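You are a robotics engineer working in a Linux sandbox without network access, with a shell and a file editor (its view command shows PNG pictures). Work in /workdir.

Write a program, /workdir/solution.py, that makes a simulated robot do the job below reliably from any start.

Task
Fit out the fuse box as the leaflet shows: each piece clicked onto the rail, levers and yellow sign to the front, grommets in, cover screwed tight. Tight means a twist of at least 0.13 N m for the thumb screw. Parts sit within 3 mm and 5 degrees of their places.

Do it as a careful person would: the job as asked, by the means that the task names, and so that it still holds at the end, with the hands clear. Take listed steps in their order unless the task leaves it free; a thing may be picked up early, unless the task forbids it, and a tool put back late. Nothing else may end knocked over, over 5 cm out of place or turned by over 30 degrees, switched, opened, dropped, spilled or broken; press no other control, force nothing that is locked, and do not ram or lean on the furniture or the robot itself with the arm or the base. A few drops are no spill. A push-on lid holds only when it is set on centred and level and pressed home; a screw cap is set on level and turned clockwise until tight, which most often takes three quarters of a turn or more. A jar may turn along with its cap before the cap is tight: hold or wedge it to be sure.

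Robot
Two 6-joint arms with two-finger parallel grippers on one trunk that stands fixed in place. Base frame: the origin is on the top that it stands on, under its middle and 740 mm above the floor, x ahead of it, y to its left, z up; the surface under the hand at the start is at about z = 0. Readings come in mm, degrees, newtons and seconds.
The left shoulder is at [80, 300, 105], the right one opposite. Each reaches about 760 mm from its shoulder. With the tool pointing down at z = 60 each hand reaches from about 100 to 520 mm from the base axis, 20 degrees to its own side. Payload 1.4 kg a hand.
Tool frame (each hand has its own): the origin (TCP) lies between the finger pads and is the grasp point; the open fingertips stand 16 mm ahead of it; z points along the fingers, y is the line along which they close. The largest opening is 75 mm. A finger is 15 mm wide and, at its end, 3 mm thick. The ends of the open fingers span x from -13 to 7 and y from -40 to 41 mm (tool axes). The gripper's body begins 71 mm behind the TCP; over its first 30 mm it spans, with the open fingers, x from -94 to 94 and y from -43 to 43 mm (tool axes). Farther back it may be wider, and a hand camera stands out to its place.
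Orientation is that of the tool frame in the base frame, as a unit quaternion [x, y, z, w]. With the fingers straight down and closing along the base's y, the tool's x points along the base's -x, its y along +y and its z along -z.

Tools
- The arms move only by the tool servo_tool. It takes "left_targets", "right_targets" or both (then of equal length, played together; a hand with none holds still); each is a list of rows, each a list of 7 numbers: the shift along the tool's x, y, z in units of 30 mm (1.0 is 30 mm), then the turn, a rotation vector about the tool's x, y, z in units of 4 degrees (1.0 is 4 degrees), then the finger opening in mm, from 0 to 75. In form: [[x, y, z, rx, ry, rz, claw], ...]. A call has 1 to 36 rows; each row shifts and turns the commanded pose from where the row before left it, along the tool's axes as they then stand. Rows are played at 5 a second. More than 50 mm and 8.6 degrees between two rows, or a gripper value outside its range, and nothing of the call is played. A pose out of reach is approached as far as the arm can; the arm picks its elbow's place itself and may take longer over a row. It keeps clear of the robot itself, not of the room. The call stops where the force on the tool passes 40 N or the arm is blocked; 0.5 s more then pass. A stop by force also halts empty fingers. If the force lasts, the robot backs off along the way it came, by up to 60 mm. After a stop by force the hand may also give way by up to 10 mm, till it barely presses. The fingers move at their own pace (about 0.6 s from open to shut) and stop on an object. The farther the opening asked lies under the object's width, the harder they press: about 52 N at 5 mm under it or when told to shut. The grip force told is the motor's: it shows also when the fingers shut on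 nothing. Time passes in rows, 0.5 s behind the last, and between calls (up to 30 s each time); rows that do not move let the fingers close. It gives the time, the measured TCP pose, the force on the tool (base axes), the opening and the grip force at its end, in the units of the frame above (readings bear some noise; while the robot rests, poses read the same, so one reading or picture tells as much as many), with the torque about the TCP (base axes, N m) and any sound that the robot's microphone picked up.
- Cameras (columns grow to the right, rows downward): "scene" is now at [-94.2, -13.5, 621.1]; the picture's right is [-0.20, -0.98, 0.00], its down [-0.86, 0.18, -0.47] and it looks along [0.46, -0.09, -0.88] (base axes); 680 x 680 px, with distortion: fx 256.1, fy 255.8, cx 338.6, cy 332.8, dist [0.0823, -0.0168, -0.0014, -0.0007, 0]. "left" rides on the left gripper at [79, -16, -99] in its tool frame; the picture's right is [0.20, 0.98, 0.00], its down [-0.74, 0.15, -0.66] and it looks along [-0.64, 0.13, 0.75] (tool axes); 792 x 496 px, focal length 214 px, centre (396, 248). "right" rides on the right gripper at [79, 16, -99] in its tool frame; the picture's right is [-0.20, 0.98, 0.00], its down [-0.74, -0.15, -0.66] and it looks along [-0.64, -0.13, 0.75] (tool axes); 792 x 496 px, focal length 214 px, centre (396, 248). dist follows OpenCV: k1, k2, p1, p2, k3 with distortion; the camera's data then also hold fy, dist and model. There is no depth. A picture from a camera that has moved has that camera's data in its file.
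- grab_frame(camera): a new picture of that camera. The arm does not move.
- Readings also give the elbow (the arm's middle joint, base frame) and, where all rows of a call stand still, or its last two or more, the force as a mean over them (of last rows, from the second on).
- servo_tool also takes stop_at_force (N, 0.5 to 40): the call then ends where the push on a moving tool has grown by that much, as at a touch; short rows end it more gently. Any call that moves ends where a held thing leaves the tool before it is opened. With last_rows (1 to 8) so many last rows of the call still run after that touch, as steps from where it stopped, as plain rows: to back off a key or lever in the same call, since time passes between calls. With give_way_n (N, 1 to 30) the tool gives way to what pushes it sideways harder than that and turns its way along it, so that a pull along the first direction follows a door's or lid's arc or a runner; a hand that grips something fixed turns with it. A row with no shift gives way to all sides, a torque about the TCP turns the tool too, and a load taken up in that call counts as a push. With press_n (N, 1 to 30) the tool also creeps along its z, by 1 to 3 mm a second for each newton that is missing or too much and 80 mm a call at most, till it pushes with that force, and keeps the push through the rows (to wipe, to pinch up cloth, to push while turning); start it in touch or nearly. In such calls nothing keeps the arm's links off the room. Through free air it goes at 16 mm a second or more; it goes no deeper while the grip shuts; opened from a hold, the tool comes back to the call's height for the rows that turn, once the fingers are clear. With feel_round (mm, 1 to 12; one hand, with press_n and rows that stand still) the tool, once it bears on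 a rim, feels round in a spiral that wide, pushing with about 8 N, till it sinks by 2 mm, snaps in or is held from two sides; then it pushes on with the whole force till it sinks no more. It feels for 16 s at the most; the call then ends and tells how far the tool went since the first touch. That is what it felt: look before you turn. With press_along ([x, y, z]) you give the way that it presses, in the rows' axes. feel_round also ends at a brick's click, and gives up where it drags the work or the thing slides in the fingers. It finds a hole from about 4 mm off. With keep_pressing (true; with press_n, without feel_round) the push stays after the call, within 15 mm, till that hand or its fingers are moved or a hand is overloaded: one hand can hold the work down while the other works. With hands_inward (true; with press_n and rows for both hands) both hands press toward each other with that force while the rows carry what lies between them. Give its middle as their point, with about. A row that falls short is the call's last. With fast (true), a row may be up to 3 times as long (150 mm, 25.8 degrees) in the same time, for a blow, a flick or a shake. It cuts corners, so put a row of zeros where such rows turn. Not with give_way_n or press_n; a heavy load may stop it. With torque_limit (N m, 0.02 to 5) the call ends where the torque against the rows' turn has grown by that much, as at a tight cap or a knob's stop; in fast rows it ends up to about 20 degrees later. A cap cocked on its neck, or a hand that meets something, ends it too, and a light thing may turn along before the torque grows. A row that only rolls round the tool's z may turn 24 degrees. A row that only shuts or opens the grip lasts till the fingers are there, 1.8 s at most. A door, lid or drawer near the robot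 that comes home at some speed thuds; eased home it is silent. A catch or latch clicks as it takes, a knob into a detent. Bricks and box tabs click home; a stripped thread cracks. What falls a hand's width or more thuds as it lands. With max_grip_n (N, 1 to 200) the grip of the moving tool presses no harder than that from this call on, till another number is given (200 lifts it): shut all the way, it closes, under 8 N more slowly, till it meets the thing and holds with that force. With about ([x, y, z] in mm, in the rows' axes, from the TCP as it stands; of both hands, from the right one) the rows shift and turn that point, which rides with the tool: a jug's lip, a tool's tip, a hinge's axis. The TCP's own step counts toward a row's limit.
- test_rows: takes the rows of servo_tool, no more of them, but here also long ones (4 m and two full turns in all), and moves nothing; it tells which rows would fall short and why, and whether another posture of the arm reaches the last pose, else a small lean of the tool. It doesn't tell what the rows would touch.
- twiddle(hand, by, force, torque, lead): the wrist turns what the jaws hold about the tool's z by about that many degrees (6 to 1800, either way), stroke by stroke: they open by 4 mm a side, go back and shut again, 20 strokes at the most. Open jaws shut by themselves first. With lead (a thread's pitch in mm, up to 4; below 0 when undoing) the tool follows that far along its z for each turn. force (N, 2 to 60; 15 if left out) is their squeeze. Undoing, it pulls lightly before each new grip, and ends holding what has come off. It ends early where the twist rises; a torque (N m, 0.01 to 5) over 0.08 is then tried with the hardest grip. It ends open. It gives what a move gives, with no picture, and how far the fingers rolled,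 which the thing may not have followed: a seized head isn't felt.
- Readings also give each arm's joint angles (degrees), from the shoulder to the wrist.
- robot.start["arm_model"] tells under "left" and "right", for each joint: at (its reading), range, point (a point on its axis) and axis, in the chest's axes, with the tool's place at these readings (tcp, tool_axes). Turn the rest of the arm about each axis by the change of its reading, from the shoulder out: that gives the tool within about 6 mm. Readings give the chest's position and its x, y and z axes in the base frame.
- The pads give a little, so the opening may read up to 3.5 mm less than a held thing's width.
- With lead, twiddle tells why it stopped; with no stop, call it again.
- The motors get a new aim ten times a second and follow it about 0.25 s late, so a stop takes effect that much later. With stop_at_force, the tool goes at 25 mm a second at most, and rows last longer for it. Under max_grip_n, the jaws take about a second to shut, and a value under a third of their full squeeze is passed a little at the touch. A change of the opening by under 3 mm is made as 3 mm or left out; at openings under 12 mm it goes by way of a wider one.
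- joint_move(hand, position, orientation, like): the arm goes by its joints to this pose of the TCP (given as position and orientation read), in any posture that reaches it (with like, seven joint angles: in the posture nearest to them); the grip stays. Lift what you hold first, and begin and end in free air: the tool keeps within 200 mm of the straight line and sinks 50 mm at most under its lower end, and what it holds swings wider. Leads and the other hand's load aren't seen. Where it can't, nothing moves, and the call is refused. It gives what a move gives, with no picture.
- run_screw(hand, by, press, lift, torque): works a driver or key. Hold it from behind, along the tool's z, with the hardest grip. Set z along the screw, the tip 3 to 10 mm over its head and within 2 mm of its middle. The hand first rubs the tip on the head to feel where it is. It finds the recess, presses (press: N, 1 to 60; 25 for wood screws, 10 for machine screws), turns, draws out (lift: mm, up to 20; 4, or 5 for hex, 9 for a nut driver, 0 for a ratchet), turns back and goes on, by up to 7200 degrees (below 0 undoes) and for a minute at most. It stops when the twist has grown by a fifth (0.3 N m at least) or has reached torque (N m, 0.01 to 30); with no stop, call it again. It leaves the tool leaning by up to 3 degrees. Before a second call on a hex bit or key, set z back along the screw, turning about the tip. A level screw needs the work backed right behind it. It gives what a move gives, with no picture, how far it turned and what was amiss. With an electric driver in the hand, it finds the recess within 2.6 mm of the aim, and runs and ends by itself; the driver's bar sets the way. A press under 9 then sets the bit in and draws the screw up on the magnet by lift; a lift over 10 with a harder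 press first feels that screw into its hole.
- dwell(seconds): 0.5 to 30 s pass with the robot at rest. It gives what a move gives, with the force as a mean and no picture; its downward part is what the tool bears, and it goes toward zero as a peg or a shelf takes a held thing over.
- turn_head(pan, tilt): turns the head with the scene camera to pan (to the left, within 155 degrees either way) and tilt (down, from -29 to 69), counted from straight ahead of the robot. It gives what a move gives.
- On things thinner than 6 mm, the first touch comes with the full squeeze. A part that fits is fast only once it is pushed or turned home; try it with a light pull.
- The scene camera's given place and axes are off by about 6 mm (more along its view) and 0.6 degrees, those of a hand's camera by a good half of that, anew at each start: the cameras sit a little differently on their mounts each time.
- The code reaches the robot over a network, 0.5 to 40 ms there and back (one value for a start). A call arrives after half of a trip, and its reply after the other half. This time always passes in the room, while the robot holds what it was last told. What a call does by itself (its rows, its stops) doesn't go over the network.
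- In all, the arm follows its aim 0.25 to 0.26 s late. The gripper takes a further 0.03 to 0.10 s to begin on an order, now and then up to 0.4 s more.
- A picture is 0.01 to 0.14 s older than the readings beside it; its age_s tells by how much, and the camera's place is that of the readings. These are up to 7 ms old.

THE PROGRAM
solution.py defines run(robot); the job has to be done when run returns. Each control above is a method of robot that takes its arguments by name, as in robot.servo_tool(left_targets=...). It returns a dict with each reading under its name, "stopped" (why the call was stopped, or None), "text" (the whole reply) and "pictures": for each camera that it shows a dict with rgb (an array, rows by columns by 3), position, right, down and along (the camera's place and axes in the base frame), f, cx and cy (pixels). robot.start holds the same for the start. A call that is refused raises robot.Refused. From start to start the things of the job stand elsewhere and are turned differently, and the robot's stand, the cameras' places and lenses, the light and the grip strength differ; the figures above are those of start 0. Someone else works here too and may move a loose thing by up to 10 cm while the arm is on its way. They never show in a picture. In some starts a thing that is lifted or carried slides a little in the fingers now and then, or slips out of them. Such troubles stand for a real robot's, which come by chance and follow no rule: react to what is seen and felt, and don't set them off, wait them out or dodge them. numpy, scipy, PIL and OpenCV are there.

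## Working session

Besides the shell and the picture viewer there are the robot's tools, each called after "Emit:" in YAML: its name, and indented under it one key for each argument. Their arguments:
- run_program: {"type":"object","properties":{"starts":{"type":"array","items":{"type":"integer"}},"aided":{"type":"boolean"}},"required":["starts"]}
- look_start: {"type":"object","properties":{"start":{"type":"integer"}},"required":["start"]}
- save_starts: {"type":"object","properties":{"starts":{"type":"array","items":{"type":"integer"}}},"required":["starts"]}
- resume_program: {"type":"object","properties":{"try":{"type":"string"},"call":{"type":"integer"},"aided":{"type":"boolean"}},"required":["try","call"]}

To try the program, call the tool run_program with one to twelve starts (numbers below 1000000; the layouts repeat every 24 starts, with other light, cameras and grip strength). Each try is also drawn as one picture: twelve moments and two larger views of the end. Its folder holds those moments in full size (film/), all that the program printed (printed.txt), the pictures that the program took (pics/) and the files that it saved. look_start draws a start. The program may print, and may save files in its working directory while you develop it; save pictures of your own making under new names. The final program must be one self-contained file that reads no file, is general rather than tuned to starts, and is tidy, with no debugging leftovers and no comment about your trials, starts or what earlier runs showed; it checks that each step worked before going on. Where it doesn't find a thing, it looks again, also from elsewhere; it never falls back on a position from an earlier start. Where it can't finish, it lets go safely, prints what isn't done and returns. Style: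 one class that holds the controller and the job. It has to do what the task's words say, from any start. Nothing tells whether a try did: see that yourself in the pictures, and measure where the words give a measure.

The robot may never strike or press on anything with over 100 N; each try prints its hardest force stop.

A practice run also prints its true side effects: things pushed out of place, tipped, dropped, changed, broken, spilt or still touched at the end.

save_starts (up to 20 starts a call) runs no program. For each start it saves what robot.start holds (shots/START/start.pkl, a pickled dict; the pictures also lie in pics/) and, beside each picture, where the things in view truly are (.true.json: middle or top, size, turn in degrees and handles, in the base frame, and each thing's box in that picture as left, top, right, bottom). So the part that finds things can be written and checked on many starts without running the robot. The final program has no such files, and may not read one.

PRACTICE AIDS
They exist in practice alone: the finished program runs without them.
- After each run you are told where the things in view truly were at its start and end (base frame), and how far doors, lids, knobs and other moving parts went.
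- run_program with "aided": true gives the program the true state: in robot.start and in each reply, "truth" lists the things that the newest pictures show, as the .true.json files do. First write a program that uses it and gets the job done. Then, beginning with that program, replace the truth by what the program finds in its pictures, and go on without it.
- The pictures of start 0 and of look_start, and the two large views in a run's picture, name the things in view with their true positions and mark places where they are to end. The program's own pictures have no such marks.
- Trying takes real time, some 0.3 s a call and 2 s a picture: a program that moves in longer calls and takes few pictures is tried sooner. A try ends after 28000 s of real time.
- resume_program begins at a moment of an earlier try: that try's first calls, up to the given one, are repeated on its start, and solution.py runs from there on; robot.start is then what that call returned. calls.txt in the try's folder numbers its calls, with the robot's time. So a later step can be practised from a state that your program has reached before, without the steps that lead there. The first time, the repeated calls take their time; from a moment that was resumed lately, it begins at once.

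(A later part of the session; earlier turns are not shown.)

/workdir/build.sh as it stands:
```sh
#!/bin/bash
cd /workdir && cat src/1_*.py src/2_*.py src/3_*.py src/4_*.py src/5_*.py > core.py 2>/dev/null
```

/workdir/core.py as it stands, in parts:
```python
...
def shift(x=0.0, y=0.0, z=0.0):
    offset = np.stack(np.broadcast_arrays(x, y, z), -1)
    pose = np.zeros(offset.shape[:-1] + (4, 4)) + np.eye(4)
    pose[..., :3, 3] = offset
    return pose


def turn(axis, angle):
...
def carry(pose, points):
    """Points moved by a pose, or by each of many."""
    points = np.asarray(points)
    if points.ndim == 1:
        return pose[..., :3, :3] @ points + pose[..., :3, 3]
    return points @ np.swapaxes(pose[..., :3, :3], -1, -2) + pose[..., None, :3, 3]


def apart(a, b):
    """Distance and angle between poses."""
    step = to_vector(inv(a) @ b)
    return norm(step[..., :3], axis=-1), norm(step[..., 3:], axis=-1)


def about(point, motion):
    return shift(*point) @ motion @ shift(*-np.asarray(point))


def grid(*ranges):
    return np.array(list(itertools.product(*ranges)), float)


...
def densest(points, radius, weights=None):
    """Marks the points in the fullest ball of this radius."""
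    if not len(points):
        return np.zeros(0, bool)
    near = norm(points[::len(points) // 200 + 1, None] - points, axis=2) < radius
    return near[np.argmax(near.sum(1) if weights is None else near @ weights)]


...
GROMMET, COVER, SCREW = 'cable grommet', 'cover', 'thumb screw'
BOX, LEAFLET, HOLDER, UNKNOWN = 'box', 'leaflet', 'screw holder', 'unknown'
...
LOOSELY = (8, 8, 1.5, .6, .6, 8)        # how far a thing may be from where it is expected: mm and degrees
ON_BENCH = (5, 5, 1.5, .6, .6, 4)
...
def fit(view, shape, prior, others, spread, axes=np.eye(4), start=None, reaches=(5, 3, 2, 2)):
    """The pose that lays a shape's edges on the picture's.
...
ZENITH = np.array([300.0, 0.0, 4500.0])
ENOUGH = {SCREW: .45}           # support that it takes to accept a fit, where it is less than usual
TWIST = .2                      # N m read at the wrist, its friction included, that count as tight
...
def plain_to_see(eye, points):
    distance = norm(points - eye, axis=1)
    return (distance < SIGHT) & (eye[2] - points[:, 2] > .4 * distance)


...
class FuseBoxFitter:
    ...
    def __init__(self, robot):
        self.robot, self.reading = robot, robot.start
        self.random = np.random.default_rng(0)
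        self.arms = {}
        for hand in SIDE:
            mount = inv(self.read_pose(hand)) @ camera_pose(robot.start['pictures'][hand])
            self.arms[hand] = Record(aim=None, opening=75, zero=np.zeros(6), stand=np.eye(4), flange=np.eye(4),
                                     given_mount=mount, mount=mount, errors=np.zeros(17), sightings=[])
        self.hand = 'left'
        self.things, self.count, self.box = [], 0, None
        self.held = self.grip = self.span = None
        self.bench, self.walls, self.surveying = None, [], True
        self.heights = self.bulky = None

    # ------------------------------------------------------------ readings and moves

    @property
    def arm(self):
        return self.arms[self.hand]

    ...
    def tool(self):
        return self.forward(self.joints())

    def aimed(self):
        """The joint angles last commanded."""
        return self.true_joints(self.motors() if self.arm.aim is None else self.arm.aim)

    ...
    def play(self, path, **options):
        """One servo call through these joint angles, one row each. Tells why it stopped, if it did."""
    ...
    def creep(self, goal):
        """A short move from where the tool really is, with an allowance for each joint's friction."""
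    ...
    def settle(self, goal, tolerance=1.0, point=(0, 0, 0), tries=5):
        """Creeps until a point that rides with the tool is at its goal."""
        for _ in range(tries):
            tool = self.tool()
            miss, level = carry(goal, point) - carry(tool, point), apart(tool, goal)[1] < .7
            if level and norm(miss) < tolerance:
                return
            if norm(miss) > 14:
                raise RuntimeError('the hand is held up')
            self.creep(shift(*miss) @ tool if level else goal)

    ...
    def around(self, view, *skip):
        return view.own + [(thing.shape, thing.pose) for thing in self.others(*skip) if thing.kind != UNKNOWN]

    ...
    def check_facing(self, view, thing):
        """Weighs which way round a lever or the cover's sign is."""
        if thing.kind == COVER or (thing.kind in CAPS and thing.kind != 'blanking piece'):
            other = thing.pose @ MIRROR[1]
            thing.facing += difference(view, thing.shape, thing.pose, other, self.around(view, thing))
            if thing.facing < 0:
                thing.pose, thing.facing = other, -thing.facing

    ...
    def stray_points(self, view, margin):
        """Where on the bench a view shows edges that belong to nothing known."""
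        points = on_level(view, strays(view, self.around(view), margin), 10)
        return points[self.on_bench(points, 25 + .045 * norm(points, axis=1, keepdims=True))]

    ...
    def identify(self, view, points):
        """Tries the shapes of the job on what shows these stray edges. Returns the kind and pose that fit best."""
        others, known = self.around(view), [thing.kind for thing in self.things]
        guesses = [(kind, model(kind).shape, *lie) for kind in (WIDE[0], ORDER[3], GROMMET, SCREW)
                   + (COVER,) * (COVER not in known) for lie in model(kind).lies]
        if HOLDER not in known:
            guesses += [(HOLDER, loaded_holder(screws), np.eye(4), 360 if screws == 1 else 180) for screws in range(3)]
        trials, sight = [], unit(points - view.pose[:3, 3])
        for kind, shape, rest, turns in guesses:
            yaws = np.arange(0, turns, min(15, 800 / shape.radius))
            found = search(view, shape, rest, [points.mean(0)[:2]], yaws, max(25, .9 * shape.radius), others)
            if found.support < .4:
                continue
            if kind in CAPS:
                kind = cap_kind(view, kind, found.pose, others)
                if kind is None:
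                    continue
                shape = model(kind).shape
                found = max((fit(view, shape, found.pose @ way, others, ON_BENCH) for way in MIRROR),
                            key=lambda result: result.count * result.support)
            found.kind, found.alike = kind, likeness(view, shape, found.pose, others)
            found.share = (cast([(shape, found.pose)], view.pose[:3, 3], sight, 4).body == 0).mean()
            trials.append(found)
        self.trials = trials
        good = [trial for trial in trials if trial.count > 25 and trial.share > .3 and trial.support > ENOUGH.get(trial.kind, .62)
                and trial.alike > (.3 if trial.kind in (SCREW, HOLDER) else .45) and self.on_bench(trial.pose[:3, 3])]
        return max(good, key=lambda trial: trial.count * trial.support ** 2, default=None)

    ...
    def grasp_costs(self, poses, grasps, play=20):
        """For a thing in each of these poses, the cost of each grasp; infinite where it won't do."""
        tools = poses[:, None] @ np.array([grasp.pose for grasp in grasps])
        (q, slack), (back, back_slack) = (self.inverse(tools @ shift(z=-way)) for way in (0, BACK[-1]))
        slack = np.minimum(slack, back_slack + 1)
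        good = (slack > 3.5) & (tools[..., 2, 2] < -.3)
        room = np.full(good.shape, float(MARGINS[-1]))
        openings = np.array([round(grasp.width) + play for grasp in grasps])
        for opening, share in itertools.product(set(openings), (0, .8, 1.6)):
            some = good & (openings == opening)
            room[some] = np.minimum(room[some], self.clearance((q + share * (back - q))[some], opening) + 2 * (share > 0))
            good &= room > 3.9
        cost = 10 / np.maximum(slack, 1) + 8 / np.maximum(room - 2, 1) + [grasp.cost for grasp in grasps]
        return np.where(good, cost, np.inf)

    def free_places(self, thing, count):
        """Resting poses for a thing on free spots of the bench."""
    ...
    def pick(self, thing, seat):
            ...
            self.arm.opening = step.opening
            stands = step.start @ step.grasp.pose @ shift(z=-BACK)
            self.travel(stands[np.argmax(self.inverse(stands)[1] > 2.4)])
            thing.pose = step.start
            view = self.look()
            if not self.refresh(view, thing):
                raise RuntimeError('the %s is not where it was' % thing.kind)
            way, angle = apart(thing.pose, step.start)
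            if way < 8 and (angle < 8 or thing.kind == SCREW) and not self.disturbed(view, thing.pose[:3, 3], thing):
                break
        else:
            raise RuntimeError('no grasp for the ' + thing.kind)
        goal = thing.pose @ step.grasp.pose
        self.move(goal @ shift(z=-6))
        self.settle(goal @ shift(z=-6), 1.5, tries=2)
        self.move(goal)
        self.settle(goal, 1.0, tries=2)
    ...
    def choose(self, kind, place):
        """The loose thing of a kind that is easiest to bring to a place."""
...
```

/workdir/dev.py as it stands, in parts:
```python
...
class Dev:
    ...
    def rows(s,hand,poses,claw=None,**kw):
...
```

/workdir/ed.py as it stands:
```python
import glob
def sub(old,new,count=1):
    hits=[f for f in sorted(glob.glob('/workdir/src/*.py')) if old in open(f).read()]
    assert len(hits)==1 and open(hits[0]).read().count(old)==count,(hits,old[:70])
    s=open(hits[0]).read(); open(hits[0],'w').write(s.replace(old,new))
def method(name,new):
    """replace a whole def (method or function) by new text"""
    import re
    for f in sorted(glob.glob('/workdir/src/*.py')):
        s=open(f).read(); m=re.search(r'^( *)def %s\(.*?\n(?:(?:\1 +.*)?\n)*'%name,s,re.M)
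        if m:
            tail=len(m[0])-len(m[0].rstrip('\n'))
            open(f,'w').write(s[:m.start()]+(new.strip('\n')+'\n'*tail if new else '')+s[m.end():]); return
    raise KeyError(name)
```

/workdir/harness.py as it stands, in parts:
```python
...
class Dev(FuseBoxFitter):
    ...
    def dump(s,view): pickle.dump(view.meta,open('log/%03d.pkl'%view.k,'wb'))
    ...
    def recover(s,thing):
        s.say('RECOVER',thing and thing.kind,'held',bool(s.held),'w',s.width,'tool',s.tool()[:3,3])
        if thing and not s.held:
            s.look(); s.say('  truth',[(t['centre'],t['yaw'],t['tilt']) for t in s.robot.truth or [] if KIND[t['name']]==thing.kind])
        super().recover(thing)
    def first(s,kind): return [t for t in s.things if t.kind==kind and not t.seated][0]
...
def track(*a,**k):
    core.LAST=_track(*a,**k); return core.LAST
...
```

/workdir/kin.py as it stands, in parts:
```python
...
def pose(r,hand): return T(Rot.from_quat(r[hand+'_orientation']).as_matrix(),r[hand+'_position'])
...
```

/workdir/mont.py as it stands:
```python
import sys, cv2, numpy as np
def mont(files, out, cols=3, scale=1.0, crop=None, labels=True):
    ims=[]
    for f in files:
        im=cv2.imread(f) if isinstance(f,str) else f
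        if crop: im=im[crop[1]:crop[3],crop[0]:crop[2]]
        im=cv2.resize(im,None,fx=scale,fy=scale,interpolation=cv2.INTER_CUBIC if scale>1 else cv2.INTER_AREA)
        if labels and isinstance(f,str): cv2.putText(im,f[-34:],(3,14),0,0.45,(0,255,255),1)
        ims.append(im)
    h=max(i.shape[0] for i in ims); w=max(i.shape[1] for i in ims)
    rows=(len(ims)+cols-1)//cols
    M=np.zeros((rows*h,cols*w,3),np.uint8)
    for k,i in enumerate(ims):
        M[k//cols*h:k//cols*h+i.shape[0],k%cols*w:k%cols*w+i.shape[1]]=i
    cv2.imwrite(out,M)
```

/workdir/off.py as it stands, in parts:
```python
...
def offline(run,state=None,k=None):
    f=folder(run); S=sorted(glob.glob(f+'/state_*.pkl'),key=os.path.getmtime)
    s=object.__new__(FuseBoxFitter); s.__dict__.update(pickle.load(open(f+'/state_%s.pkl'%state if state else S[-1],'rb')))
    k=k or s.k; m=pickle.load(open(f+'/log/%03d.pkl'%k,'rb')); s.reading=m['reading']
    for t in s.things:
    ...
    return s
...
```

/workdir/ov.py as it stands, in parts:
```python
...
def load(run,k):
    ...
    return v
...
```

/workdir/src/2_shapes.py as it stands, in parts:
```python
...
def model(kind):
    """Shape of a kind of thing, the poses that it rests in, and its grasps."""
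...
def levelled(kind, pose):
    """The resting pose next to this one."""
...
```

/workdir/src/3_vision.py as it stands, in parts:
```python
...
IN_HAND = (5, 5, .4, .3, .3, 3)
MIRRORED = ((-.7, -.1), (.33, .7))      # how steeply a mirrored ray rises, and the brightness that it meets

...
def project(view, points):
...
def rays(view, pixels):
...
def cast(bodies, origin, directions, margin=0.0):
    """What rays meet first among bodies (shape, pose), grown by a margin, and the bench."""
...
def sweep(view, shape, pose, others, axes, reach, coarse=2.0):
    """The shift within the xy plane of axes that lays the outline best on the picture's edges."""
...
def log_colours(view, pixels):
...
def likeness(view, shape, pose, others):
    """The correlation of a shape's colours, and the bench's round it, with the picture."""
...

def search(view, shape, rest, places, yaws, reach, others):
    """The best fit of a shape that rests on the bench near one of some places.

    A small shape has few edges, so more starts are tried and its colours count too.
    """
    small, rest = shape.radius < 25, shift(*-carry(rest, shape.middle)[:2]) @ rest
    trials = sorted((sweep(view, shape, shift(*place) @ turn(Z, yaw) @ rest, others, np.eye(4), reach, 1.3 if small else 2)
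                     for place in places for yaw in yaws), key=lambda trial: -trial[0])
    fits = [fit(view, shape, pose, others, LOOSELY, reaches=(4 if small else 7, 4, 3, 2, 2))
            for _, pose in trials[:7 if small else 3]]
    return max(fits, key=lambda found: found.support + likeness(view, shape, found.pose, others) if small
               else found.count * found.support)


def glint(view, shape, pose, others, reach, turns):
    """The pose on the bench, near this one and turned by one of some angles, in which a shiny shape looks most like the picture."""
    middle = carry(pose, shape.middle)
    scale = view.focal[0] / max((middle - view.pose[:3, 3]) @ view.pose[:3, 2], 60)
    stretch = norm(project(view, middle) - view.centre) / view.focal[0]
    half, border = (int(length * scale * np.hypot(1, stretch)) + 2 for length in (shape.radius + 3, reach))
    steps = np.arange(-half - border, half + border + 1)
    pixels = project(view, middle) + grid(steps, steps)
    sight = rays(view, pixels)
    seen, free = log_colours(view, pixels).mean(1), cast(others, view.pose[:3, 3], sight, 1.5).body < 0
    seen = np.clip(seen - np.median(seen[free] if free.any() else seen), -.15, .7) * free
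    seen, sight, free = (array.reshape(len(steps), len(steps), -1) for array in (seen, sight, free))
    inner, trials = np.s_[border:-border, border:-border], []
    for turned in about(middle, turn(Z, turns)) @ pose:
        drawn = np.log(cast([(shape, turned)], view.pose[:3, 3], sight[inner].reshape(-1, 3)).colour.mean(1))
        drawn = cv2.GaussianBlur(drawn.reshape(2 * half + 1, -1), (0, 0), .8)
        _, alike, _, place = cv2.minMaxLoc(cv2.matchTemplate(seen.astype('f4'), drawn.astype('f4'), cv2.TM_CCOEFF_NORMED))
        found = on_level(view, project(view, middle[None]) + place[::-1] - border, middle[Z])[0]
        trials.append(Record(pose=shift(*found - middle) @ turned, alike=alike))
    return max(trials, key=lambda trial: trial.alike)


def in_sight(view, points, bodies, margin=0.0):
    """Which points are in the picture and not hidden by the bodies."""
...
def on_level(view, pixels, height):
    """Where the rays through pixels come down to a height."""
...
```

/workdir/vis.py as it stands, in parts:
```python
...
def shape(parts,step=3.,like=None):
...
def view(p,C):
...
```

```bash
cd /workdir && cat src/5_job.py; cat t_s6.py; cat t_s5.py
```

```text
    # ------------------------------------------------------------ fitting

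    def survey_seat(self):
        """Measures the held thing and the box in one picture. Returns the box's pose as seen from here."""
        view = self.look()
        self.measure_grip(view)
        found = self.sight_box(view)
        return found.pose if found.support > .3 else self.box.pose

    def hold_at(self, pose, tolerance):
        goal = pose @ inv(self.grip)
        self.move(goal)
        self.settle(goal, tolerance, self.grip[:3, 3])

    def reaches(self, pose):
        return self.inverse(pose @ inv(self.grip))[1] > 1.5

    def offset(self, pose):
        """Where the held thing is, seen from a pose, with the arm's bending under load taken off."""
        q = self.joints()
        return to_vector(inv(pose) @ self.forward(q - SAG * STIFFNESS * (self.aimed() - q)) @ self.grip)

    def press(self, pose, force=(0, 0, 0), rows=4):
        """Aims the held thing at a pose and beyond, so that it presses with a force in the pose's axes.

        Tells whether it was heard to click.
        """
        aim = self.pushing(pose @ inv(self.grip), pose[:3, 3], pose[:3, :3] @ force)
        rows = max(rows, int(max(apart(*self.forward([self.aimed(), aim])) / np.array([25, 5]))) + 1)
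        self.play(np.linspace(self.aimed(), aim, rows + 1)[1:])
        return 'snap' in self.reading['text'] or 'click' in self.reading['text']

    def clip_on(self, thing, place):
        """Hooks a piece's front foot on the rail, against its neighbour or the end stop, and presses it home."""
        seat = self.fetch(thing, place)
        self.travel(self.box.pose @ shift(-9, 0, 22) @ seat @ inv(self.grip), .7)
        tilt, beside = about((0, 18, 0), turn(X, 3.5)), 10 if thing.kind == ORDER[0] else 20
        for _ in range(4):
            home = self.survey_seat() @ place
            turned = inv(place) @ seat
            self.grip = self.grip @ inv(turned)
            seat = place
            self.press(home @ shift(-4, -3, beside) @ tilt); self.trace('beside', home)
            self.press(home @ shift(0, -3, beside) @ tilt, (1.5, 0, 0)); self.trace('against', home)
            self.press(home @ shift(0, -3, 4) @ tilt, (1.5, 0, -2)); self.trace('touch', home)
            self.press(home @ shift(0, 0, 2) @ tilt, (1.5, 3, -2)); self.trace('hook', home)
            self.press(home @ shift(0, 0, 1), (1, 2, -4)); self.trace('level', home)
            clicked = self.offset(home)[Z] < 4 and any(self.press(home, (.5, 0, -force)) for force in (12, 24, 32, 39, 46, 52))
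            self.trace('pressed', home)
            self.press(home); self.trace('relaxed', home)
            if clicked:
                self.let_go(12)
                thing.pose, thing.seated = self.box.pose @ place, True
                return
            self.press(home @ shift(-2, 0, 24))
        raise RuntimeError('the %s does not click in' % thing.kind)

    def slot_in(self, thing, place):
        """Dips a corner of a grommet into its notch, slides it up to the notch's side and pushes it down."""
        seat = self.fetch(thing, place)
        tilts = [turn(Y, 13 * way) for way in BOTH]
        k = np.argmax([self.inverse(self.box.pose @ seat @ shift(z=34) @ tilt @ inv(self.grip))[1] for tilt in tilts])
        way, tilt = BOTH[k], tilts[k]
        self.travel(self.box.pose @ seat @ shift(-4 * way, 0, 42) @ tilt @ inv(self.grip), .7)
        for attempt in range(5):
            home = self.survey_seat() @ seat
            aside = way * (5 + attempt)
            self.hold_at(home @ shift(-4 * way, 0, 35) @ tilt, .8); self.trace('over', home)
            self.press(home @ shift(-4 * way, 0, 23) @ tilt); self.trace('dip', home)
            if self.offset(home)[Z] < 29:
                self.press(home @ shift(z=23.5) @ tilt, (aside, 0, 0)); self.trace('hook', home)
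                self.press(home @ shift(z=22) @ turn(Y, 3 * way), (aside, 0, -2)); self.trace('level', home)
                self.press(home @ shift(z=14), (aside / 2, 0, -3)); self.trace('half', home)
                if self.offset(home)[Z] < 20:
                    for force in (5, 15, 28):
                        self.press(home, (0, 0, -force)); self.trace('press', home)
                    self.press(home); self.trace('relaxed', home)
                    self.let_go(12)
                    thing.pose, thing.seated = self.box.pose @ seat, True
                    return
            self.press(home @ shift(-4 * way, 0, 42) @ tilt)
        raise RuntimeError('the grommet does not go into its notch')

    def put_on(self, thing, place):
        """Dips the front right corner of the cover's window beside the pieces, slides it up to them and lowers it."""
        self.fetch(thing, place)
        tilt = about((-100, 23, 0), turn(X, 4) @ turn(Y, 1))
        self.travel(self.box.pose @ place @ shift(3, -3, 36) @ inv(self.grip), .6)
        for _ in range(5):
            home = self.survey_seat() @ place
            self.hold_at(home @ shift(3, -3, 25) @ tilt, 1.2); self.trace('over', home)
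            self.press(home @ shift(3, -3, 12) @ tilt, (0, 0, -1.5)); self.trace('touch', home)
            self.press(home @ shift(z=10) @ tilt, (-3, 3, -1.5)); self.trace('hook', home)
            self.press(home @ shift(z=5), (-1.5, 1.5, -3)); self.trace('level', home)
            self.press(home, (0, 0, -5)); self.trace('down', home)
            self.press(home); self.trace('relaxed', home)
            if self.offset(home)[Z] < 3:
                self.let_go(12)
                thing.pose, thing.seated = self.box.pose @ place, True
                return
            self.press(home @ shift(z=32))
        raise RuntimeError('the cover does not go on')

    def stand_in(self, thing, place):
        """Rocks a screw's tip into the cover's hole, stirs it into the post and starts the thread."""
        seat = self.fetch(thing, place)
        cover = next(other for other in self.things if other.kind == COVER)
        self.travel(self.box.pose @ seat @ shift(z=24) @ inv(self.grip), .7)
        for attempt, heading in enumerate((0, 180, 90, 270) * 2):
            view = self.look()
            self.measure_grip(view)
            found = track(view, cover.shape, cover.pose, self.around(view, cover), (2, 2, 1, .3, .3, .5), cover.pose)
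            home = (found.pose if found.support > .4 else cover.pose) @ shift(z=-RIM) @ seat
            way = turn(Z, heading)
            tilt, short = way @ turn(Y, 10) @ inv(way), shift(*carry(way, (-1.5, 0, 0)))
            if not self.reaches(home @ shift(z=15) @ tilt):
                continue
            self.hold_at(home @ short @ shift(z=15) @ tilt, .7); self.trace('over', home)
            self.press(home @ short @ shift(z=9) @ tilt, (0, 0, -1)); self.trace('touch', home)
            self.press(home @ shift(z=9) @ tilt, carry(way, (2.5, 0, -1.5))); self.trace('hook', home)
            self.press(home @ shift(z=7), carry(way, (1.5, 0, -2.5))); self.trace('level', home)
            if self.offset(home)[Z] < 10 + attempt / 2 and self.start_thread(home):
                self.let_go(14)
                thing.pose, thing.seated = self.box.pose @ seat @ shift(z=4), True
                return
            self.press(home @ shift(z=24))
        raise RuntimeError('the screw does not find its thread')

    def start_thread(self, home):
        """Stirs the held screw in the cover's hole and turns it a little. Tells whether it then holds against a pull."""
        turns = [pose for pose in home @ turn(Z, np.arange(15, -26, -5)) if self.reaches(pose @ shift(z=5))] or [home]
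        for heading in (0, 180, 90, 270, 45, 225, 135, 315):
            self.press(turns[0] @ shift(z=5), carry(turn(Z, heading), (3.5, 0, -2)), 3)
        self.press(turns[0] @ shift(z=5), (0, 0, -4)); self.trace('down', home)
        self.press(turns[-1] @ shift(z=5), (0, 0, -4))
        self.press(turns[-1] @ shift(z=5), (0, 0, -1)); self.trace('turned', home)
        low = self.offset(home)[Z]
        self.press(turns[-1] @ shift(z=low + 4), (0, 0, 6)); self.trace('pull', home)
        if self.offset(home)[Z] > low + 2.5:
            return False
        self.press(turns[-1] @ shift(z=low))
        return True

    def tighten(self, _, place):
        """Turns a screw clockwise, stroke by stroke, until the wrist feels well over the twist asked for."""
        screw = min(self.things, key=lambda thing: apart(thing.pose, self.box.pose @ place)[0])
        self.chart(screw)
        poses = self.box.pose @ place @ shift(z=2.5) @ turn(Z, -np.arange(0, 720, 3)) @ model(SCREW).grasps[0].pose
        q, slack = self.inverse(poses)
        good = (slack > 6) & (self.clearance(q, 36) > 3)
        arc = max(np.split(np.arange(len(q)), np.nonzero(~good)[0]), key=len)[1:]
        if len(arc) < 20:
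            raise RuntimeError('no room to turn the screw')
        back, forth = q[arc], self.inverse(shift(z=-2) @ poses[arc])[0]
        self.arm.opening = 36
        self.travel(poses[arc[0]])
        firm = tight = False
        for _ in range(1100 // len(arc) + 4):
            self.settle(poses[arc[0]], 1.5, tries=2)
            self.set_fingers(0)
            if not 14 < self.width < 21:
                raise RuntimeError('the fingers miss the screw')
            twists = [self.play([angles]) or self.reading[self.hand + '_wrist_torque'][Z] for angles in forth[1:6]] if firm else [0] * 5
            self.trace('twists %s' % twists, None)
            tight = np.mean(twists[1:]) > TWIST
            if tight:
                self.relax()
            else:
                firm = 'torque' in (self.follow(forth[5 * firm:], torque_limit=.14) or '')
            self.set_fingers(36)
            if tight:
                screw.pose = self.box.pose @ place
                return
            self.glide(back[np.argmin(abs(back - self.aimed()).max(1))::-1])
        raise RuntimeError('the screw does not get tight')

    # ------------------------------------------------------------ the whole job

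    def choose(self, kind, place):
        """The loose thing of a kind that is easiest to bring to a place."""
        if not self.loose(kind):
            points = self.bench_points(30, 10)
            self.survey(points, 1.0 * (norm(points - BASE[self.hand], axis=1) < 800), [kind])
        things = self.loose(kind)
        if not things:
            raise RuntimeError('no %s is to be seen' % kind)
        return min(things, key=lambda thing: self.plan(thing, self.box.pose @ place).cost) if things[1:] else things[0]

    def put_away(self):
        """Sets the held thing down close by, if possible where it can be taken again."""
        thing = self.held
        self.chart()
        places = self.free_places(thing, 900)
        costs = (self.grasp_costs(places, [Record(pose=inv(self.grip), width=self.width, cost=0)])[:, 0]
                 + np.minimum(self.grasp_costs(places, model(thing.kind).grasps).min(1), 99))
        if np.isfinite(costs).any():
            return self.set_down(places[np.argmin(costs + apart(places, self.tool() @ self.grip)[0] / 100)])
        pose = self.tool() @ self.grip
        places = shift(*(places[:, :3, 3] - pose[:3, 3]).T[:2], -carry(pose, thing.shape.corners)[:, 2].min()) @ pose
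        self.set_down(places[np.argmax(self.inverse(places @ inv(self.grip))[1])])

    def recover(self, thing):
        """Frees the hand, or else looks for a thing round where it was last known to be."""
        if self.held:
            return self.put_away()
        self.set_fingers(min(75, round(self.width) + 20))
        if thing and not thing.seated:
            self.things = self.others(thing)
            points = self.bench_points(30, 10)
            self.survey(points, 1.0 * (norm((points - thing.pose[:3, 3])[:, :2], axis=1) < 150), [thing.kind])

    def steps(self):
        """The leaflet's steps: what is done, the kind of thing that it takes, and its place in the box."""
        widths = np.array([18 * (1 + (kind in WIDE)) for kind in ORDER])
        posts = [shift(POST_X * side, 0, RIM - 7) for side in BOTH]
        return ([(self.slot_in, GROMMET, shift(NOTCH_X * side, WALL_Y, NOTCH_Z)) for side in BOTH]
                + [(self.clip_on, kind, shift(x, 0, FOOT)) for kind, x in zip(ORDER, 99 - widths.cumsum() + widths / 2)]
                + [(self.put_on, COVER, shift(z=RIM))]
                + [(self.stand_in, SCREW, post) for post in posts] + [(self.tighten, None, post) for post in posts])

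    def do_step(self, action, kind, place):
        thing = None
        for attempt in range(8):
            try:
                if attempt:
                    self.recover(thing)
                thing = kind and self.choose(kind, place)
                return action(thing, place)
            except RuntimeError as trouble:
                print('Trying again: %s.' % trouble)
        raise RuntimeError('no more tries')

    def stand_clear(self):
        """Sets down what the hand holds and folds the arm."""
        for _ in range(3):
            try:
                self.recover(None)
                return self.park()
            except RuntimeError as trouble:
                print('While standing clear: %s.' % trouble)

    def work(self):
        steps = self.steps()
        try:
            self.take_stock()
            self.mark('stock')
            while steps:
                self.do_step(*steps[0])
                steps.pop(0)
                self.mark('s%d' % (15 - len(steps)))
            print('The fuse box is fitted out.')
        except (RuntimeError, self.robot.Refused) as trouble:
            print('Stopped: %s.' % trouble)
            print('Not done: %s.' % ', '.join(kind or 'tightening a screw' for _, kind, _ in steps))
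        self.stand_clear()

    def trace(self, tag, home):
        pass

    def mark(self, name):
        pass
from t_s5 import *
sh=model(SCREW).shape; rest=model(SCREW).rests[0]; ims=[]; t0=time.time(); data=[]
for a in L[:3]+L[4:5]+L[6:]+'35:12#141 35:12#185 34:13#120 35:15#18 35:13#22 35:12#175 35:15#117 35:15#27'.split():
    run,v,s,P,pts=case(a); c=project(v,P).astype(int); h=int(34*214/((P-v.pose[:3,3])@v.pose[:3,2])); o=s.around(v)
    b=glint(v,sh,shift(*pts.mean(0)[:2])@shift(*-carry(rest,sh.middle)[:2])@rest,o,25,np.arange(0,360,15))
    b=glint(v,sh,b.pose,o,4,np.arange(-15,16,3)); f=fit(v,sh,b.pose,o,(.3,)*6,reaches=(2,))
    px=patch(v,sh,b.pose,8); hit=cast([(sh,b.pose)]+o,v.pose[:3,3],rays(v,px)); r=rays(v,px); mz=(r-2*hit.normal*(r*hit.normal).sum(1,keepdims=True))[:,2]; l=log_colours(v,px).mean(1); data.append(np.c_[mz,l-np.median(l[hit.body<0])][hit.body==0])
    ims+=[draw(v,[(SCREW,b.pose)],(max(c[0]-h,0),max(c[1]-h,0),c[0]+h,c[1]+h),(230,230),label='%.2f %.2f'%(b.alike,f.support))]
mont(ims,'v/a.png',6); print(time.time()-t0); D=np.vstack(data); print([(round(z,1),round(np.median(D[abs(D[:,0]-z)<.1,1]),2)) for z in np.arange(-.9,1,.2).tolist()])
from harness import *
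from ov import load,draw,bodies
from off import offline
from mont import mont
L='35:4#111 35:12#143 35:12#144 35:12#21 35:12#180 35:12#22 35:12#174 35:20#176 35:20#172 35:20#25 35:20#182 35:20#28 35:13#95 35:13#91 35:13#96 35:15#122 34:13#115 34:13#106'.split()
def case(a):
    run,k=a.split('#'); v=load(run,int(k)); T=[t for t in v.meta['truth'] if 'screw' in t['name'] and t['tilt']>45 and in_sight(v,np.array([t['centre']]),[])[0]]
    t=min(T,key=lambda t:norm(t['centre']-v.pose[:3,3])); P=np.array(t['centre']); s=offline(run,'stock')
    s.things=[Record(kind=a,pose=p,shape=model(a).shape,seated=b) for a,p,b in v.meta['things'] if not(a==SCREW and norm(carry(p,model(a).shape.middle)-P)<45)]
    pts=s.stray_points(v,5); pts=pts[norm((pts-P)[:,:2],axis=1)<70]; pts=pts[densest(pts,35)]
    return run,v,s,P,pts
if __name__=='__main__':
  ims=[]
  for a in L:
    run,v,s,P,pts=case(a); c=project(v,P).astype(int); h=int(34*214/((P-v.pose[:3,3])@v.pose[:3,2]))
    f=s.identify(v,pts); b=max([x for x in s.trials if x.kind==SCREW],key=lambda x:x.count*x.support**2,default=None)
    ims+=[draw(v,[(SCREW,b.pose)] if b else [],(max(c[0]-h,0),max(c[1]-h,0),c[0]+h,c[1]+h),(260,260),label='%s %s'%(f and f.kind[:3],b and '%.2f %.2f'%(b.support,b.alike)))]
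  mont(ims,'v/a.png',6)
```

```bash
cd /workdir && cat > t_s8.py <<'EOF'
# collects lying screw views
from harness import *
from ov import load
from off import offline
out=[]
for d in sorted(glob.glob('runs/03[345]_start*')):
    run='%d:%s'%(int(d[5:8]),d.split('start')[1])
    if not os.path.exists(d+'/state_stock.pkl'): continue
    s=None
    for f in sorted(glob.glob(d+'/log/*.pkl')):
        m=pickle.load(open(f,'rb'))
        if m['cam']=='scene' or m['held']==SCREW: continue
        T=[t for t in m['truth'] or [] if 'screw' in t['name'] and t['tilt']>45 and t['centre'][2]<15]
        if not T: continue
        k=int(f[-7:-4]); v=load(run,k); s=s or offline(run,'stock')
        for t in T:
            P=np.array(t['centre'])
            if not plain_to_see(v.pose[:3,3],P[None])[0]: continue
            s.things=[Record(kind=a,pose=p,shape=model(a).shape,seated=b) for a,p,b in m['things'] if not(a==SCREW and norm(carry(p,model(a).shape.middle)-P)<45)]
            if in_sight(v,P+grid((-12,12),(-12,12),(5,)),s.around(v)).mean()<1: continue
            out.append((run,k,tuple(P.round()),t['yaw'],round(norm(P-v.pose[:3,3]))))
pickle.dump(out,open('lying.pkl','wb'))
import collections
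c=collections.Counter((r.split(':')[1],P,y) for r,k,P,y,d in out); print(len(out)); print([(a[0],[int(x) for x in a[1]],round(a[2]),n) for a,n in c.items()])
EOF
time python t_s8.py
```

```text
125
[('12', [194, -117, 10], 78, 20), ('13', [190, -102, 10], 58, 23), ('20', [176, -115, 10], 150, 19), ('20', [92, 92, 10], -138, 33), ('12', [196, 683, 10], -68, 4), ('12', [191, -62, 9], 155, 1), ('12', [191, 534, 10], 68, 8), ('12', [215, 525, 9], -131, 1), ('13', [177, -90, 10], 147, 1), ('13', [154, -15, 10], 130, 2), ('13', [278, 147, 10], -45, 1), ('15', [248, -100, 10], -46, 4), ('15', [251, -93, 10], 52, 2), ('15', [267, -89, 10], 131, 2), ('20', [128, 111, 10], -119, 3), ('4', [172, -117, 10], 16, 1)]
real	0m26.746s
user	0m19.008s
sys	0m1.187s
```

```bash
cd /workdir && python - <<'EOF'
from ed import *
sub("""        trials.append(Record(pose=shift(*found - middle) @ turned, alike=alike))
    return max(trials, key=lambda trial: trial.alike)""","""        trials.append(Record(pose=shift(*found - middle) @ turned, alike=alike))
    return sorted(trials, key=lambda trial: -trial.alike)""")
EOF
./build.sh; cat > t_s9.py <<'EOF'
from harness import *
from ov import load,draw
from off import offline
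from mont import mont
import collections
L=pickle.load(open('lying.pkl','rb')); G=collections.defaultdict(list)
for c in L: G[c[0].split(':')[1],c[2]].append(c)
if os.path.exists('lying2.pkl'): C=pickle.load(open('lying2.pkl','rb'))
else:
    C=[]
    for key,cs in G.items():
        for run,k,P,y,d in cs[::max(1,len(cs)//7)]:
            v=load(run,k); s=offline(run,'stock'); P=np.array(P)
            s.things=[Record(kind=a,pose=p,shape=model(a).shape,seated=b) for a,p,b in v.meta['things'] if not(a==SCREW and norm(carry(p,model(a).shape.middle)-P)<45)]
            pts=s.stray_points(v,5); pts=pts[norm((pts-P)[:,:2],axis=1)<50]; pts=pts[densest(pts,35)]
            if len(pts)>8: C.append((key,run,k,P,y,d,pts,[(t.kind,t.pose) for t in s.things],v.own))
    pickle.dump(C,open('lying2.pkl','wb'))
sh=model(SCREW).shape; rest=model(SCREW).rests[0]; R0=shift(*-carry(rest,sh.middle)[:2])@rest
def head(p): return round(np.degrees(np.arctan2(p[1,2],p[0,2])))
def cases():
    for key,run,k,P,y,d,pts,th,own in C:
        v=load(run,k); yield key,'%s#%d'%(run,k),v,P,y,d,pts,own+[(model(a).shape,p) for a,p in th]
if __name__=='__main__':
    if sys.argv[1]=='b': core.MIRRORED=((-.7,-.35,.1,.6),(.27,.44,.48,.62))
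    last=None
    for key,name,v,P,y,d,pts,o in cases():
        if key!=last: print('\n',key[0],P,'y',round(y),end=': '); last=key
        g=glint(v,sh,shift(*pts.mean(0)[:2])@R0,o,25,np.arange(0,360,15))[0]
        e=search(v,sh,rest,[pts.mean(0)[:2]],np.arange(0,360,15),25,o)
        print('[g%d %.2f e%d %.2f]'%(head(g.pose),g.alike,head(e.pose),e.support),end='')
EOF
python t_s9.py a > /tmp/a.txt; python t_s9.py b > /tmp/b.txt; cat /tmp/a.txt; echo; cat /tmp/b.txt
```

```text
 12 [ 194. -117.   10.] y 78: [g75 0.56 e74 0.63][g75 0.79 e76 0.78][g75 0.82 e80 0.68][g150 0.38 e72 0.66][g75 0.63 e75 0.74][g-15 0.41 e79 0.60][g75 0.69 e86 0.71][g75 0.66 e77 0.50][g60 0.49 e79 0.78][g75 0.80 e75 0.56]
 13 [ 190. -102.   10.] y 58: [g135 0.76 e29 0.59][g60 0.65 e71 0.70][g60 0.65 e58 0.48][g60 0.67 e58 0.73][g75 0.71 e57 0.61][g60 0.64 e-127 0.62][g60 0.65 e60 0.88][g180 0.71 e13 0.55]
 20 [ 176. -115.   10.] y 150: [g-135 0.49 e92 0.35][g-45 0.35 e70 0.66]

 12 [ 194. -117.   10.] y 78: [g75 0.63 e73 0.78][g75 0.78 e77 0.80][g75 0.77 e80 0.70][g60 0.48 e78 0.78][g75 0.67 e85 0.79][g75 0.49 e79 0.60][g75 0.66 e78 0.66][g75 0.63 e77 0.49][g60 0.51 e79 0.77][g75 0.75 e75 0.56]
 13 [ 190. -102.   10.] y 58: [g135 0.72 e107 0.55][g75 0.66 e59 0.55][g60 0.70 e107 0.42][g60 0.66 e58 0.75][g75 0.72 e71 0.65][g60 0.69 e44 0.51][g60 0.71 e60 0.90][g150 0.63 e63 0.73]
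 20 [ 176. -115.   10.] y 150: [g60 0.68 e-132 0.40][g60 0.53 e58 0.69]Traceback (most recent call last):
  File "/workdir/t_s9.py", line 28, in <module>
    g=glint(v,sh,shift(*pts.mean(0)[:2])@R0,o,25,np.arange(0,360,15))[0]
      ~~~~~^^^^^^^^^^^^^^^^^^^^^^^^^^^^^^^^^^^^^^^^^^^^^^^^^^^^^^^^^^
  File "/workdir/core.py", line 755, in glint
    seen, free = log_colours(view, pixels).mean(1), cast(others, view.pose[:3, 3], sight, 1.5).body < 0
                 ~~~~~~~~~~~^^^^^^^^^^^^^^
  File "/workdir/core.py", line 686, in log_colours
    return np.log(sample(view.image, pixels[None])[0] + .03)
                  ~~~~~~^^^^^^^^^^^^^^^^^^^^^^^^^^
  File "/workdir/core.py", line 525, in sample
    return cv2.remap(image, pixels.astype('f4'), None, cv2.INTER_LINEAR)
           ~~~~~~~~~^^^^^^^^^^^^^^^^^^^^^^^^^^^^^^^^^^^^^^^^^^^^^^^^^^^^
cv2.error: OpenCV(4.12.0) /io/opencv/modules/imgproc/src/imgwarp.cpp:1713: error: (-215:Assertion failed) dst.cols < SHRT_MAX && dst.rows < SHRT_MAX && src.cols < SHRT_MAX && src.rows < SHRT_MAX in function 'remap'

Traceback (most recent call last):
  File "/workdir/t_s9.py", line 28, in <module>
    g=glint(v,sh,shift(*pts.mean(0)[:2])@R0,o,25,np.arange(0,360,15))[0]
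      ~~~~~^^^^^^^^^^^^^^^^^^^^^^^^^^^^^^^^^^^^^^^^^^^^^^^^^^^^^^^^^^
  File "/workdir/core.py", line 755, in glint
    seen, free = log_colours(view, pixels).mean(1), cast(others, view.pose[:3, 3], sight, 1.5).body < 0
                 ~~~~~~~~~~~^^^^^^^^^^^^^^
  File "/workdir/core.py", line 686, in log_colours
    return np.log(sample(view.image, pixels[None])[0] + .03)
                  ~~~~~~^^^^^^^^^^^^^^^^^^^^^^^^^^
  File "/workdir/core.py", line 525, in sample
    return cv2.remap(image, pixels.astype('f4'), None, cv2.INTER_LINEAR)
           ~~~~~~~~~^^^^^^^^^^^^^^^^^^^^^^^^^^^^^^^^^^^^^^^^^^^^^^^^^^^^
cv2.error: OpenCV(4.12.0) /io/opencv/modules/imgproc/src/imgwarp.cpp:1713: error: (-215:Assertion failed) dst.cols < SHRT_MAX && dst.rows < SHRT_MAX && src.cols < SHRT_MAX && src.rows < SHRT_MAX in function 'remap'
```

```bash
cd /workdir && cat > t_s10.py <<'EOF'
from t_s9 import *
core.MIRRORED=((-.7,-.35,.1,.6),(.27,.44,.48,.62))
def glint2(view, shape, pose, others, reach, turns):
    middle = carry(pose, shape.middle)
    scale = view.focal[0] / max((middle - view.pose[:3, 3]) @ view.pose[:3, 2], 60) * np.hypot(1, norm(project(view, middle) - view.centre) / view.focal[0])
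    step=max(1,scale*(shape.radius+3)/24)
    half, border = (int(length * scale/step) + 2 for length in (shape.radius + 3, reach))
    steps = np.arange(-half - border, half + border + 1)*step
    pixels = project(view, middle) + grid(steps, steps)
    sight = rays(view, pixels)
    seen, free = log_colours(view, pixels).mean(1), cast(others, view.pose[:3, 3], sight, 1.5).body < 0
    seen = np.clip(seen - np.median(seen[free] if free.any() else seen), -.15, .7) * free
    seen, sight = (array.reshape(len(steps), len(steps), -1) for array in (seen, sight))
    inner, trials = np.s_[border:-border, border:-border], []
    for turned in about(middle, turn(Z, turns)) @ pose:
        drawn = np.log(cast([(shape, turned)], view.pose[:3, 3], sight[inner].reshape(-1, 3)).colour.mean(1))
        drawn = cv2.GaussianBlur(drawn.reshape(2 * half + 1, -1), (0, 0), .8)
        _, alike, _, place = cv2.minMaxLoc(cv2.matchTemplate(seen.astype('f4'), drawn.astype('f4'), cv2.TM_CCOEFF_NORMED))
        found = on_level(view, project(view, middle[None]) + (np.array(place[::-1]) - border)*step, middle[Z])[0]
        trials.append(Record(pose=shift(*found - middle) @ turned, alike=alike))
    return sorted(trials, key=lambda trial: -trial.alike)
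if __name__=='__main__':
  D=[]
  for key,name,v,P,y,d,pts,o in cases():
    p0=shift(*pts.mean(0)[:2]); rows=[]
    g=glint2(v,sh,p0@R0,o,25,np.arange(0,360,15))
    sw=sorted((sweep(v,sh,p0@turn(Z,a)@R0,o,np.eye(4),25,1.3) for a in np.arange(0,360,15)),key=lambda t:-t[0])
    for src,rank,pose in [(0,i,t.pose) for i,t in enumerate(g[:6])]+[(1,i,t[1]) for i,t in enumerate(sw[:10])]:
        f=fit(v,sh,pose,o,LOOSELY,reaches=(4,4,3,2,2))
        rows.append((src,rank,abs((head(f.pose)-y+180)%360-180),f.support,f.count,likeness(v,sh,f.pose,o),glint2(v,sh,f.pose,o,.1,[0])[0].alike,head(f.pose),*carry(f.pose,sh.middle)))
    D.append((key,name,y,d,np.array(rows)))
  pickle.dump(D,open('lying3.pkl','wb'))
  last=None
  for key,name,y,d,R in D:
    if key!=last: print('\n',key[0],[int(x) for x in key[1]],'y',round(y),end=': '); last=key
    b=R[np.argmax(R[:,3]+R[:,6])]; print('[%d %.2f %.2f]'%(b[7],b[3],b[6]),end='')
EOF
time python t_s10.py
```

```text
 12 [194, -117, 10] y 78: [77 0.86 0.60][81 0.88 0.77][80 0.70 0.81][78 0.78 0.46][85 0.79 0.64][79 0.60 0.44][77 0.73 0.67][77 0.49 0.65][79 0.77 0.48][76 0.62 0.80]
 13 [190, -102, 10] y 58: [29 0.60 0.60][61 0.62 0.68][61 0.84 0.71][59 0.74 0.67][60 0.87 0.70][66 0.73 0.71][60 0.90 0.77][61 0.83 0.67]
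 20 [176, -115, 10] y 150: [60 0.72 0.63][59 0.71 0.52][62 0.76 0.55][59 0.69 0.61][60 0.63 0.67][57 0.57 0.69][52 0.60 0.69][60 0.68 0.66][59 0.68 0.63][61 0.75 0.62]
 20 [92, 92, 10] y -138: [-143 0.71 0.61][-138 0.67 0.67][40 0.51 0.07][-132 0.69 0.10][42 0.53 0.02][-167 0.56 0.02][150 0.21 0.19][-168 0.51 0.00][-141 0.75 0.65]
 12 [196, 683, 10] y -68: [-166 0.47 0.71][-166 0.50 0.71][-174 0.82 0.71][-169 0.67 0.71]
 12 [191, -62, 9] y 155: [74 0.76 0.64]
 12 [191, 534, 10] y 68: [-14 0.71 0.56][-18 0.75 0.47][-16 0.72 0.47][-20 0.72 0.69][-19 0.73 0.83][-17 0.83 0.73][-12 0.81 0.76][-14 0.79 0.63]
 12 [215, 525, 9] y -131: [146 0.93 0.66]
 13 [177, -90, 10] y 147: [59 0.83 0.59]
 13 [154, -15, 10] y 130: [35 0.83 0.58][38 0.70 0.65]
 13 [278, 147, 10] y -45: [-137 0.84 0.69]
 15 [248, -100, 10] y -46: [90 0.72 0.76][-44 0.72 0.67][-46 0.67 0.68][-46 0.69 0.68]
 15 [251, -93, 10] y 52: [-41 0.78 0.57][-40 0.71 0.59]
 15 [267, -89, 10] y 131: [37 0.72 0.64][44 0.67 0.72]
 20 [128, 111, 10] y -119: [154 0.78 0.36][154 0.76 0.52][154 0.71 0.53]
 4 [172, -117, 10] y 16: [104 0.76 0.51]
real	1m13.130s
user	1m8.289s
sys	0m0.357s
```

```bash
cd /workdir && cat > t_s11.py <<'EOF'
import pickle,numpy as np,collections
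D=pickle.load(open('lying3.pkl','rb')); H=collections.defaultdict(list)
for key,name,y,d,R in D: H[key].append(R[np.argmax(R[:,3]+R[:,6]),7])
def dif(a,b): return abs((a-b+180)%360-180)
T={k:max(h,key=lambda a:sum(dif(a,b)<10 for b in h)) for k,h in H.items()}
for label,sel in dict(all=lambda R:R,g6=lambda R:R[R[:,0]==0],g3=lambda R:R[(R[:,0]==0)&(R[:,1]<3)],s10=lambda R:R[R[:,0]==1],s7=lambda R:R[(R[:,0]==1)&(R[:,1]<7)],both=lambda R:R[R[:,1]<4]).items():
    print(label,[sum(dif((r:=sel(R))[np.argmax(f(r)),7],T[key])<11 for key,name,y,d,R in D).item() for f in (lambda r:r[:,3],lambda r:r[:,3]+r[:,5],lambda r:r[:,3]+r[:,6],lambda r:r[:,3]+2*r[:,6],lambda r:r[:,3]+r[:,5]+r[:,6],lambda r:r[:,3]*r[:,4]**.3+3*r[:,5])],len(D))
print([(name,d) for key,name,y,d,R in D if dif(R[np.argmax(R[:,3]+R[:,6]),7],T[key])>11])
print(np.percentile([R[np.argmax(R[:,3]+R[:,6]),3:7] for key,name,y,d,R in D if dif(R[np.argmax(R[:,3]+R[:,6]),7],T[key])<11],(0,5,20,50),axis=0).round(2))
EOF
python t_s11.py
```

```text
all [60, 61, 60, 60, 60, 61] 67
g6 [56, 57, 57, 57, 57, 57] 67
g3 [57, 57, 57, 57, 57, 57] 67
s10 [51, 50, 50, 49, 49, 50] 67
s7 [51, 49, 50, 50, 49, 50] 67
both [61, 62, 60, 60, 62, 62] 67
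[('34:13#21', 285), ('35:20#32', 419), ('35:20#46', 418), ('35:20#53', 424), ('35:20#57', 426), ('35:20#64', 427), ('35:15#18', 381)]
[[4.7000e-01 5.3240e+01 2.9000e-01 1.0000e-01]
 [5.7000e-01 7.3330e+01 4.8000e-01 4.6000e-01]
 [6.7000e-01 9.0310e+01 5.4000e-01 5.6000e-01]
 [7.3000e-01 1.0369e+02 6.0000e-01 6.5000e-01]]
```

```bash
cd /workdir && python - <<'EOF'
from ed import *
sub("MIRRORED = ((-.7, -.1), (.33, .7))      #","MIRRORED = ((-.7, -.35, .1, .6), (.27, .44, .48, .62))      #")
method('glint','''
def glints(view, shape, poses, others, reach):
    """Poses on the bench, each shifted to where a shiny shape looks most like the picture; the best come first."""
    middle = carry(poses[0], shape.middle)
    centre, depth = project(view, middle), max((middle - view.pose[:3, 3]) @ view.pose[:3, 2], 60)
    scale = np.hypot(view.focal[0], norm(centre - view.centre)) / depth
    step = max(1.0, scale * max(shape.radius + 3, reach / 2) / 24)
    half, border = (int(length * scale / step) + 2 for length in (shape.radius + 3, reach))
    steps = step * np.arange(-half - border, half + border + 1)
    pixels = centre + grid(steps, steps)
    sight = rays(view, pixels)
    seen, free = log_colours(view, pixels).mean(1), cast(others, view.pose[:3, 3], sight, 1.5).body < 0
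    seen = np.clip(seen - np.median(seen[free] if free.any() else seen), -.15, .7) * free
    seen, sight = (array.reshape(len(steps), len(steps), -1) for array in (seen.astype('f4'), sight))
    sight, trials = sight[border:-border, border:-border].reshape(-1, 3), []
    for pose in poses:
        drawn = np.log(cast([(shape, pose)], view.pose[:3, 3], sight).colour.mean(1), dtype='f4')
        drawn = cv2.GaussianBlur(drawn.reshape(2 * half + 1, -1), (0, 0), .8)
        _, alike, _, place = cv2.minMaxLoc(cv2.matchTemplate(seen, drawn, cv2.TM_CCOEFF_NORMED))
        found, = on_level(view, centre + step * (np.array([place[::-1]]) - border), middle[Z])
        trials.append((alike, shift(*found - middle) @ pose))
    return [pose for _, pose in sorted(trials, key=lambda trial: -trial[0])]
''')
method('search','''
def search(view, shape, rest, places, yaws, reach, others):
    """The best fit of a shape that rests on the bench near one of some places.

    A small shape has few edges, so more starts are tried and its colours count too.
    """
    small, rest = shape.radius < 25, shift(*-carry(rest, shape.middle)[:2]) @ rest
    poses = [shift(*place) @ turn(Z, yaw) @ rest for place in places for yaw in yaws]
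    trials = [sweep(view, shape, pose, others, np.eye(4), reach, 1.3 if small else 2) for pose in poses]
    starts = [pose for _, pose in sorted(trials, key=lambda trial: -trial[0])[:7 if small else 3]]
    if shape.shiny.all():
        starts[4:] = glints(view, shape, poses, others, reach)[:4]
    fits = [fit(view, shape, pose, others, LOOSELY, reaches=(4 if small else 7, 4, 3, 2, 2)) for pose in starts]
    return max(fits, key=lambda found: found.support + likeness(view, shape, found.pose, others) if small
               else found.count * found.support)
''')
method('refresh','''
    def refresh(self, view, thing):
        """Measures a thing on the bench anew. Tells whether it is still there."""
        pose, others = levelled(thing.kind, thing.pose), self.around(view, thing)
        found = track(view, thing.shape, pose, others, ON_BENCH)
        if thing.kind == SCREW and pose[Z, Z] < .7:
            rolled = search(view, thing.shape, pose, [carry(pose, thing.shape.middle)[:2]], np.arange(0, 360, 15), 15, others)
            found = max(found, rolled, key=lambda fit: fit.support + likeness(view, thing.shape, fit.pose, others))
        if found.support < ENOUGH.get(thing.kind, .62) - .15:
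            return False
        thing.pose = found.pose
        self.check_facing(view, thing)
        return True
''')
sub("if way < 8 and (angle < 8 or thing.kind == SCREW) and not","if way < 8 and angle < 12 and not")
sub("ENOUGH = {SCREW: .45} ","ENOUGH = {SCREW: .52} ")
sub("trial.alike > (.3 if trial.kind in (SCREW, HOLDER) else .45)","trial.alike > {HOLDER: .3, SCREW: .4}.get(trial.kind, .45)")
# mishaps
sub("""        self.heights = self.bulky = None

""","""        self.heights = self.bulky = None
        self.mishaps = []

""")
sub("""+ [grasp.cost for grasp in grasps]
        return np.where(good, cost, np.inf)""","""+ [grasp.cost for grasp in grasps]
        for mishap in self.mishaps:
            cost += 8 * (norm((tools - mishap)[..., :3, 3], axis=-1) < 50) * (norm((tools - mishap)[..., :3, :3], axis=(2, 3)) < .5)
        return np.where(good, cost, np.inf)""")
method('do_step','''
    def do_step(self, action, kind, place):
        """Tries a step until it works, shunning the poses in which the hand has come to grief."""
        thing, self.mishaps = None, []
        for attempt in range(8):
            try:
                if attempt:
                    self.recover(thing)
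                thing = kind and self.choose(kind, place)
                return action(thing, place)
            except self.troubles as trouble:
                print('Trying again: %s.' % trouble)
                self.mishaps.append(self.tool())
        raise RuntimeError('no more tries')
''')
sub("""            except RuntimeError as trouble:
                print('While standing""","""            except self.troubles as trouble:
                print('While standing""")
sub("except (RuntimeError, self.robot.Refused) as trouble:","except self.troubles as trouble:")
sub("""        self.random = np.random""","""        self.troubles = (RuntimeError, robot.Refused)
        self.random = np.random""")
sub("""            miss, level = carry(goal, point) - carry(tool, point), apart(tool, goal)[1] < .7
            if level and norm(miss) < tolerance:
                return
            if norm(miss) > 14:
                raise RuntimeError('the hand is held up')
            self.creep(shift(*miss) @ tool if level else goal)""","""            miss, angle = carry(goal, point) - carry(tool, point), apart(tool, goal)[1]
            if angle < .7 and norm(miss) < tolerance:
                return
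            if angle > 7 or norm(miss) > 14:
                raise RuntimeError('the hand is held up')
            self.creep(shift(*miss) @ tool if angle < .7 else goal)""")
method('set_fingers','''
    def set_fingers(self, opening, force=200):
        self.arm.opening = opening
        self.play([self.aimed()] * 3, max_grip_n=force)
''')
sub("""        tool = self.tool()
        self.set_fingers(0)
        if not step""","""        tool = self.tool()
        self.set_fingers(0, 25 if thing.kind == SCREW else 200)
        if not step""")
EOF
grep -n "refresh(" src/*.py harness.py | head -20; sed -n 1,200p runs/035_start12/log.txt | grep -n "held up" ; grep -n "pop" runs/035_start12/log.txt
```

```text
src/4_class.py:534:    def refresh(self, view, thing):
src/4_class.py:644:                    and (self.surplus(thing) and place is None or not self.refresh(view, thing))):
src/4_class.py:834:        if not self.refresh(self.look(), thing):
src/4_class.py:851:        if not self.refresh(view, thing):
src/4_class.py:866:            if not self.refresh(view, thing):
src/4_class.py:915:        if not self.refresh(self.look(), thing):
harness.py:72:    def refresh(s,view,thing,*a):
harness.py:73:        p=thing.pose; ok=super().refresh(view,thing,*a); s.note(view,thing.kind,thing.pose)
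362:   [611] heard: pop
420:   [732] heard: snap, pop
```

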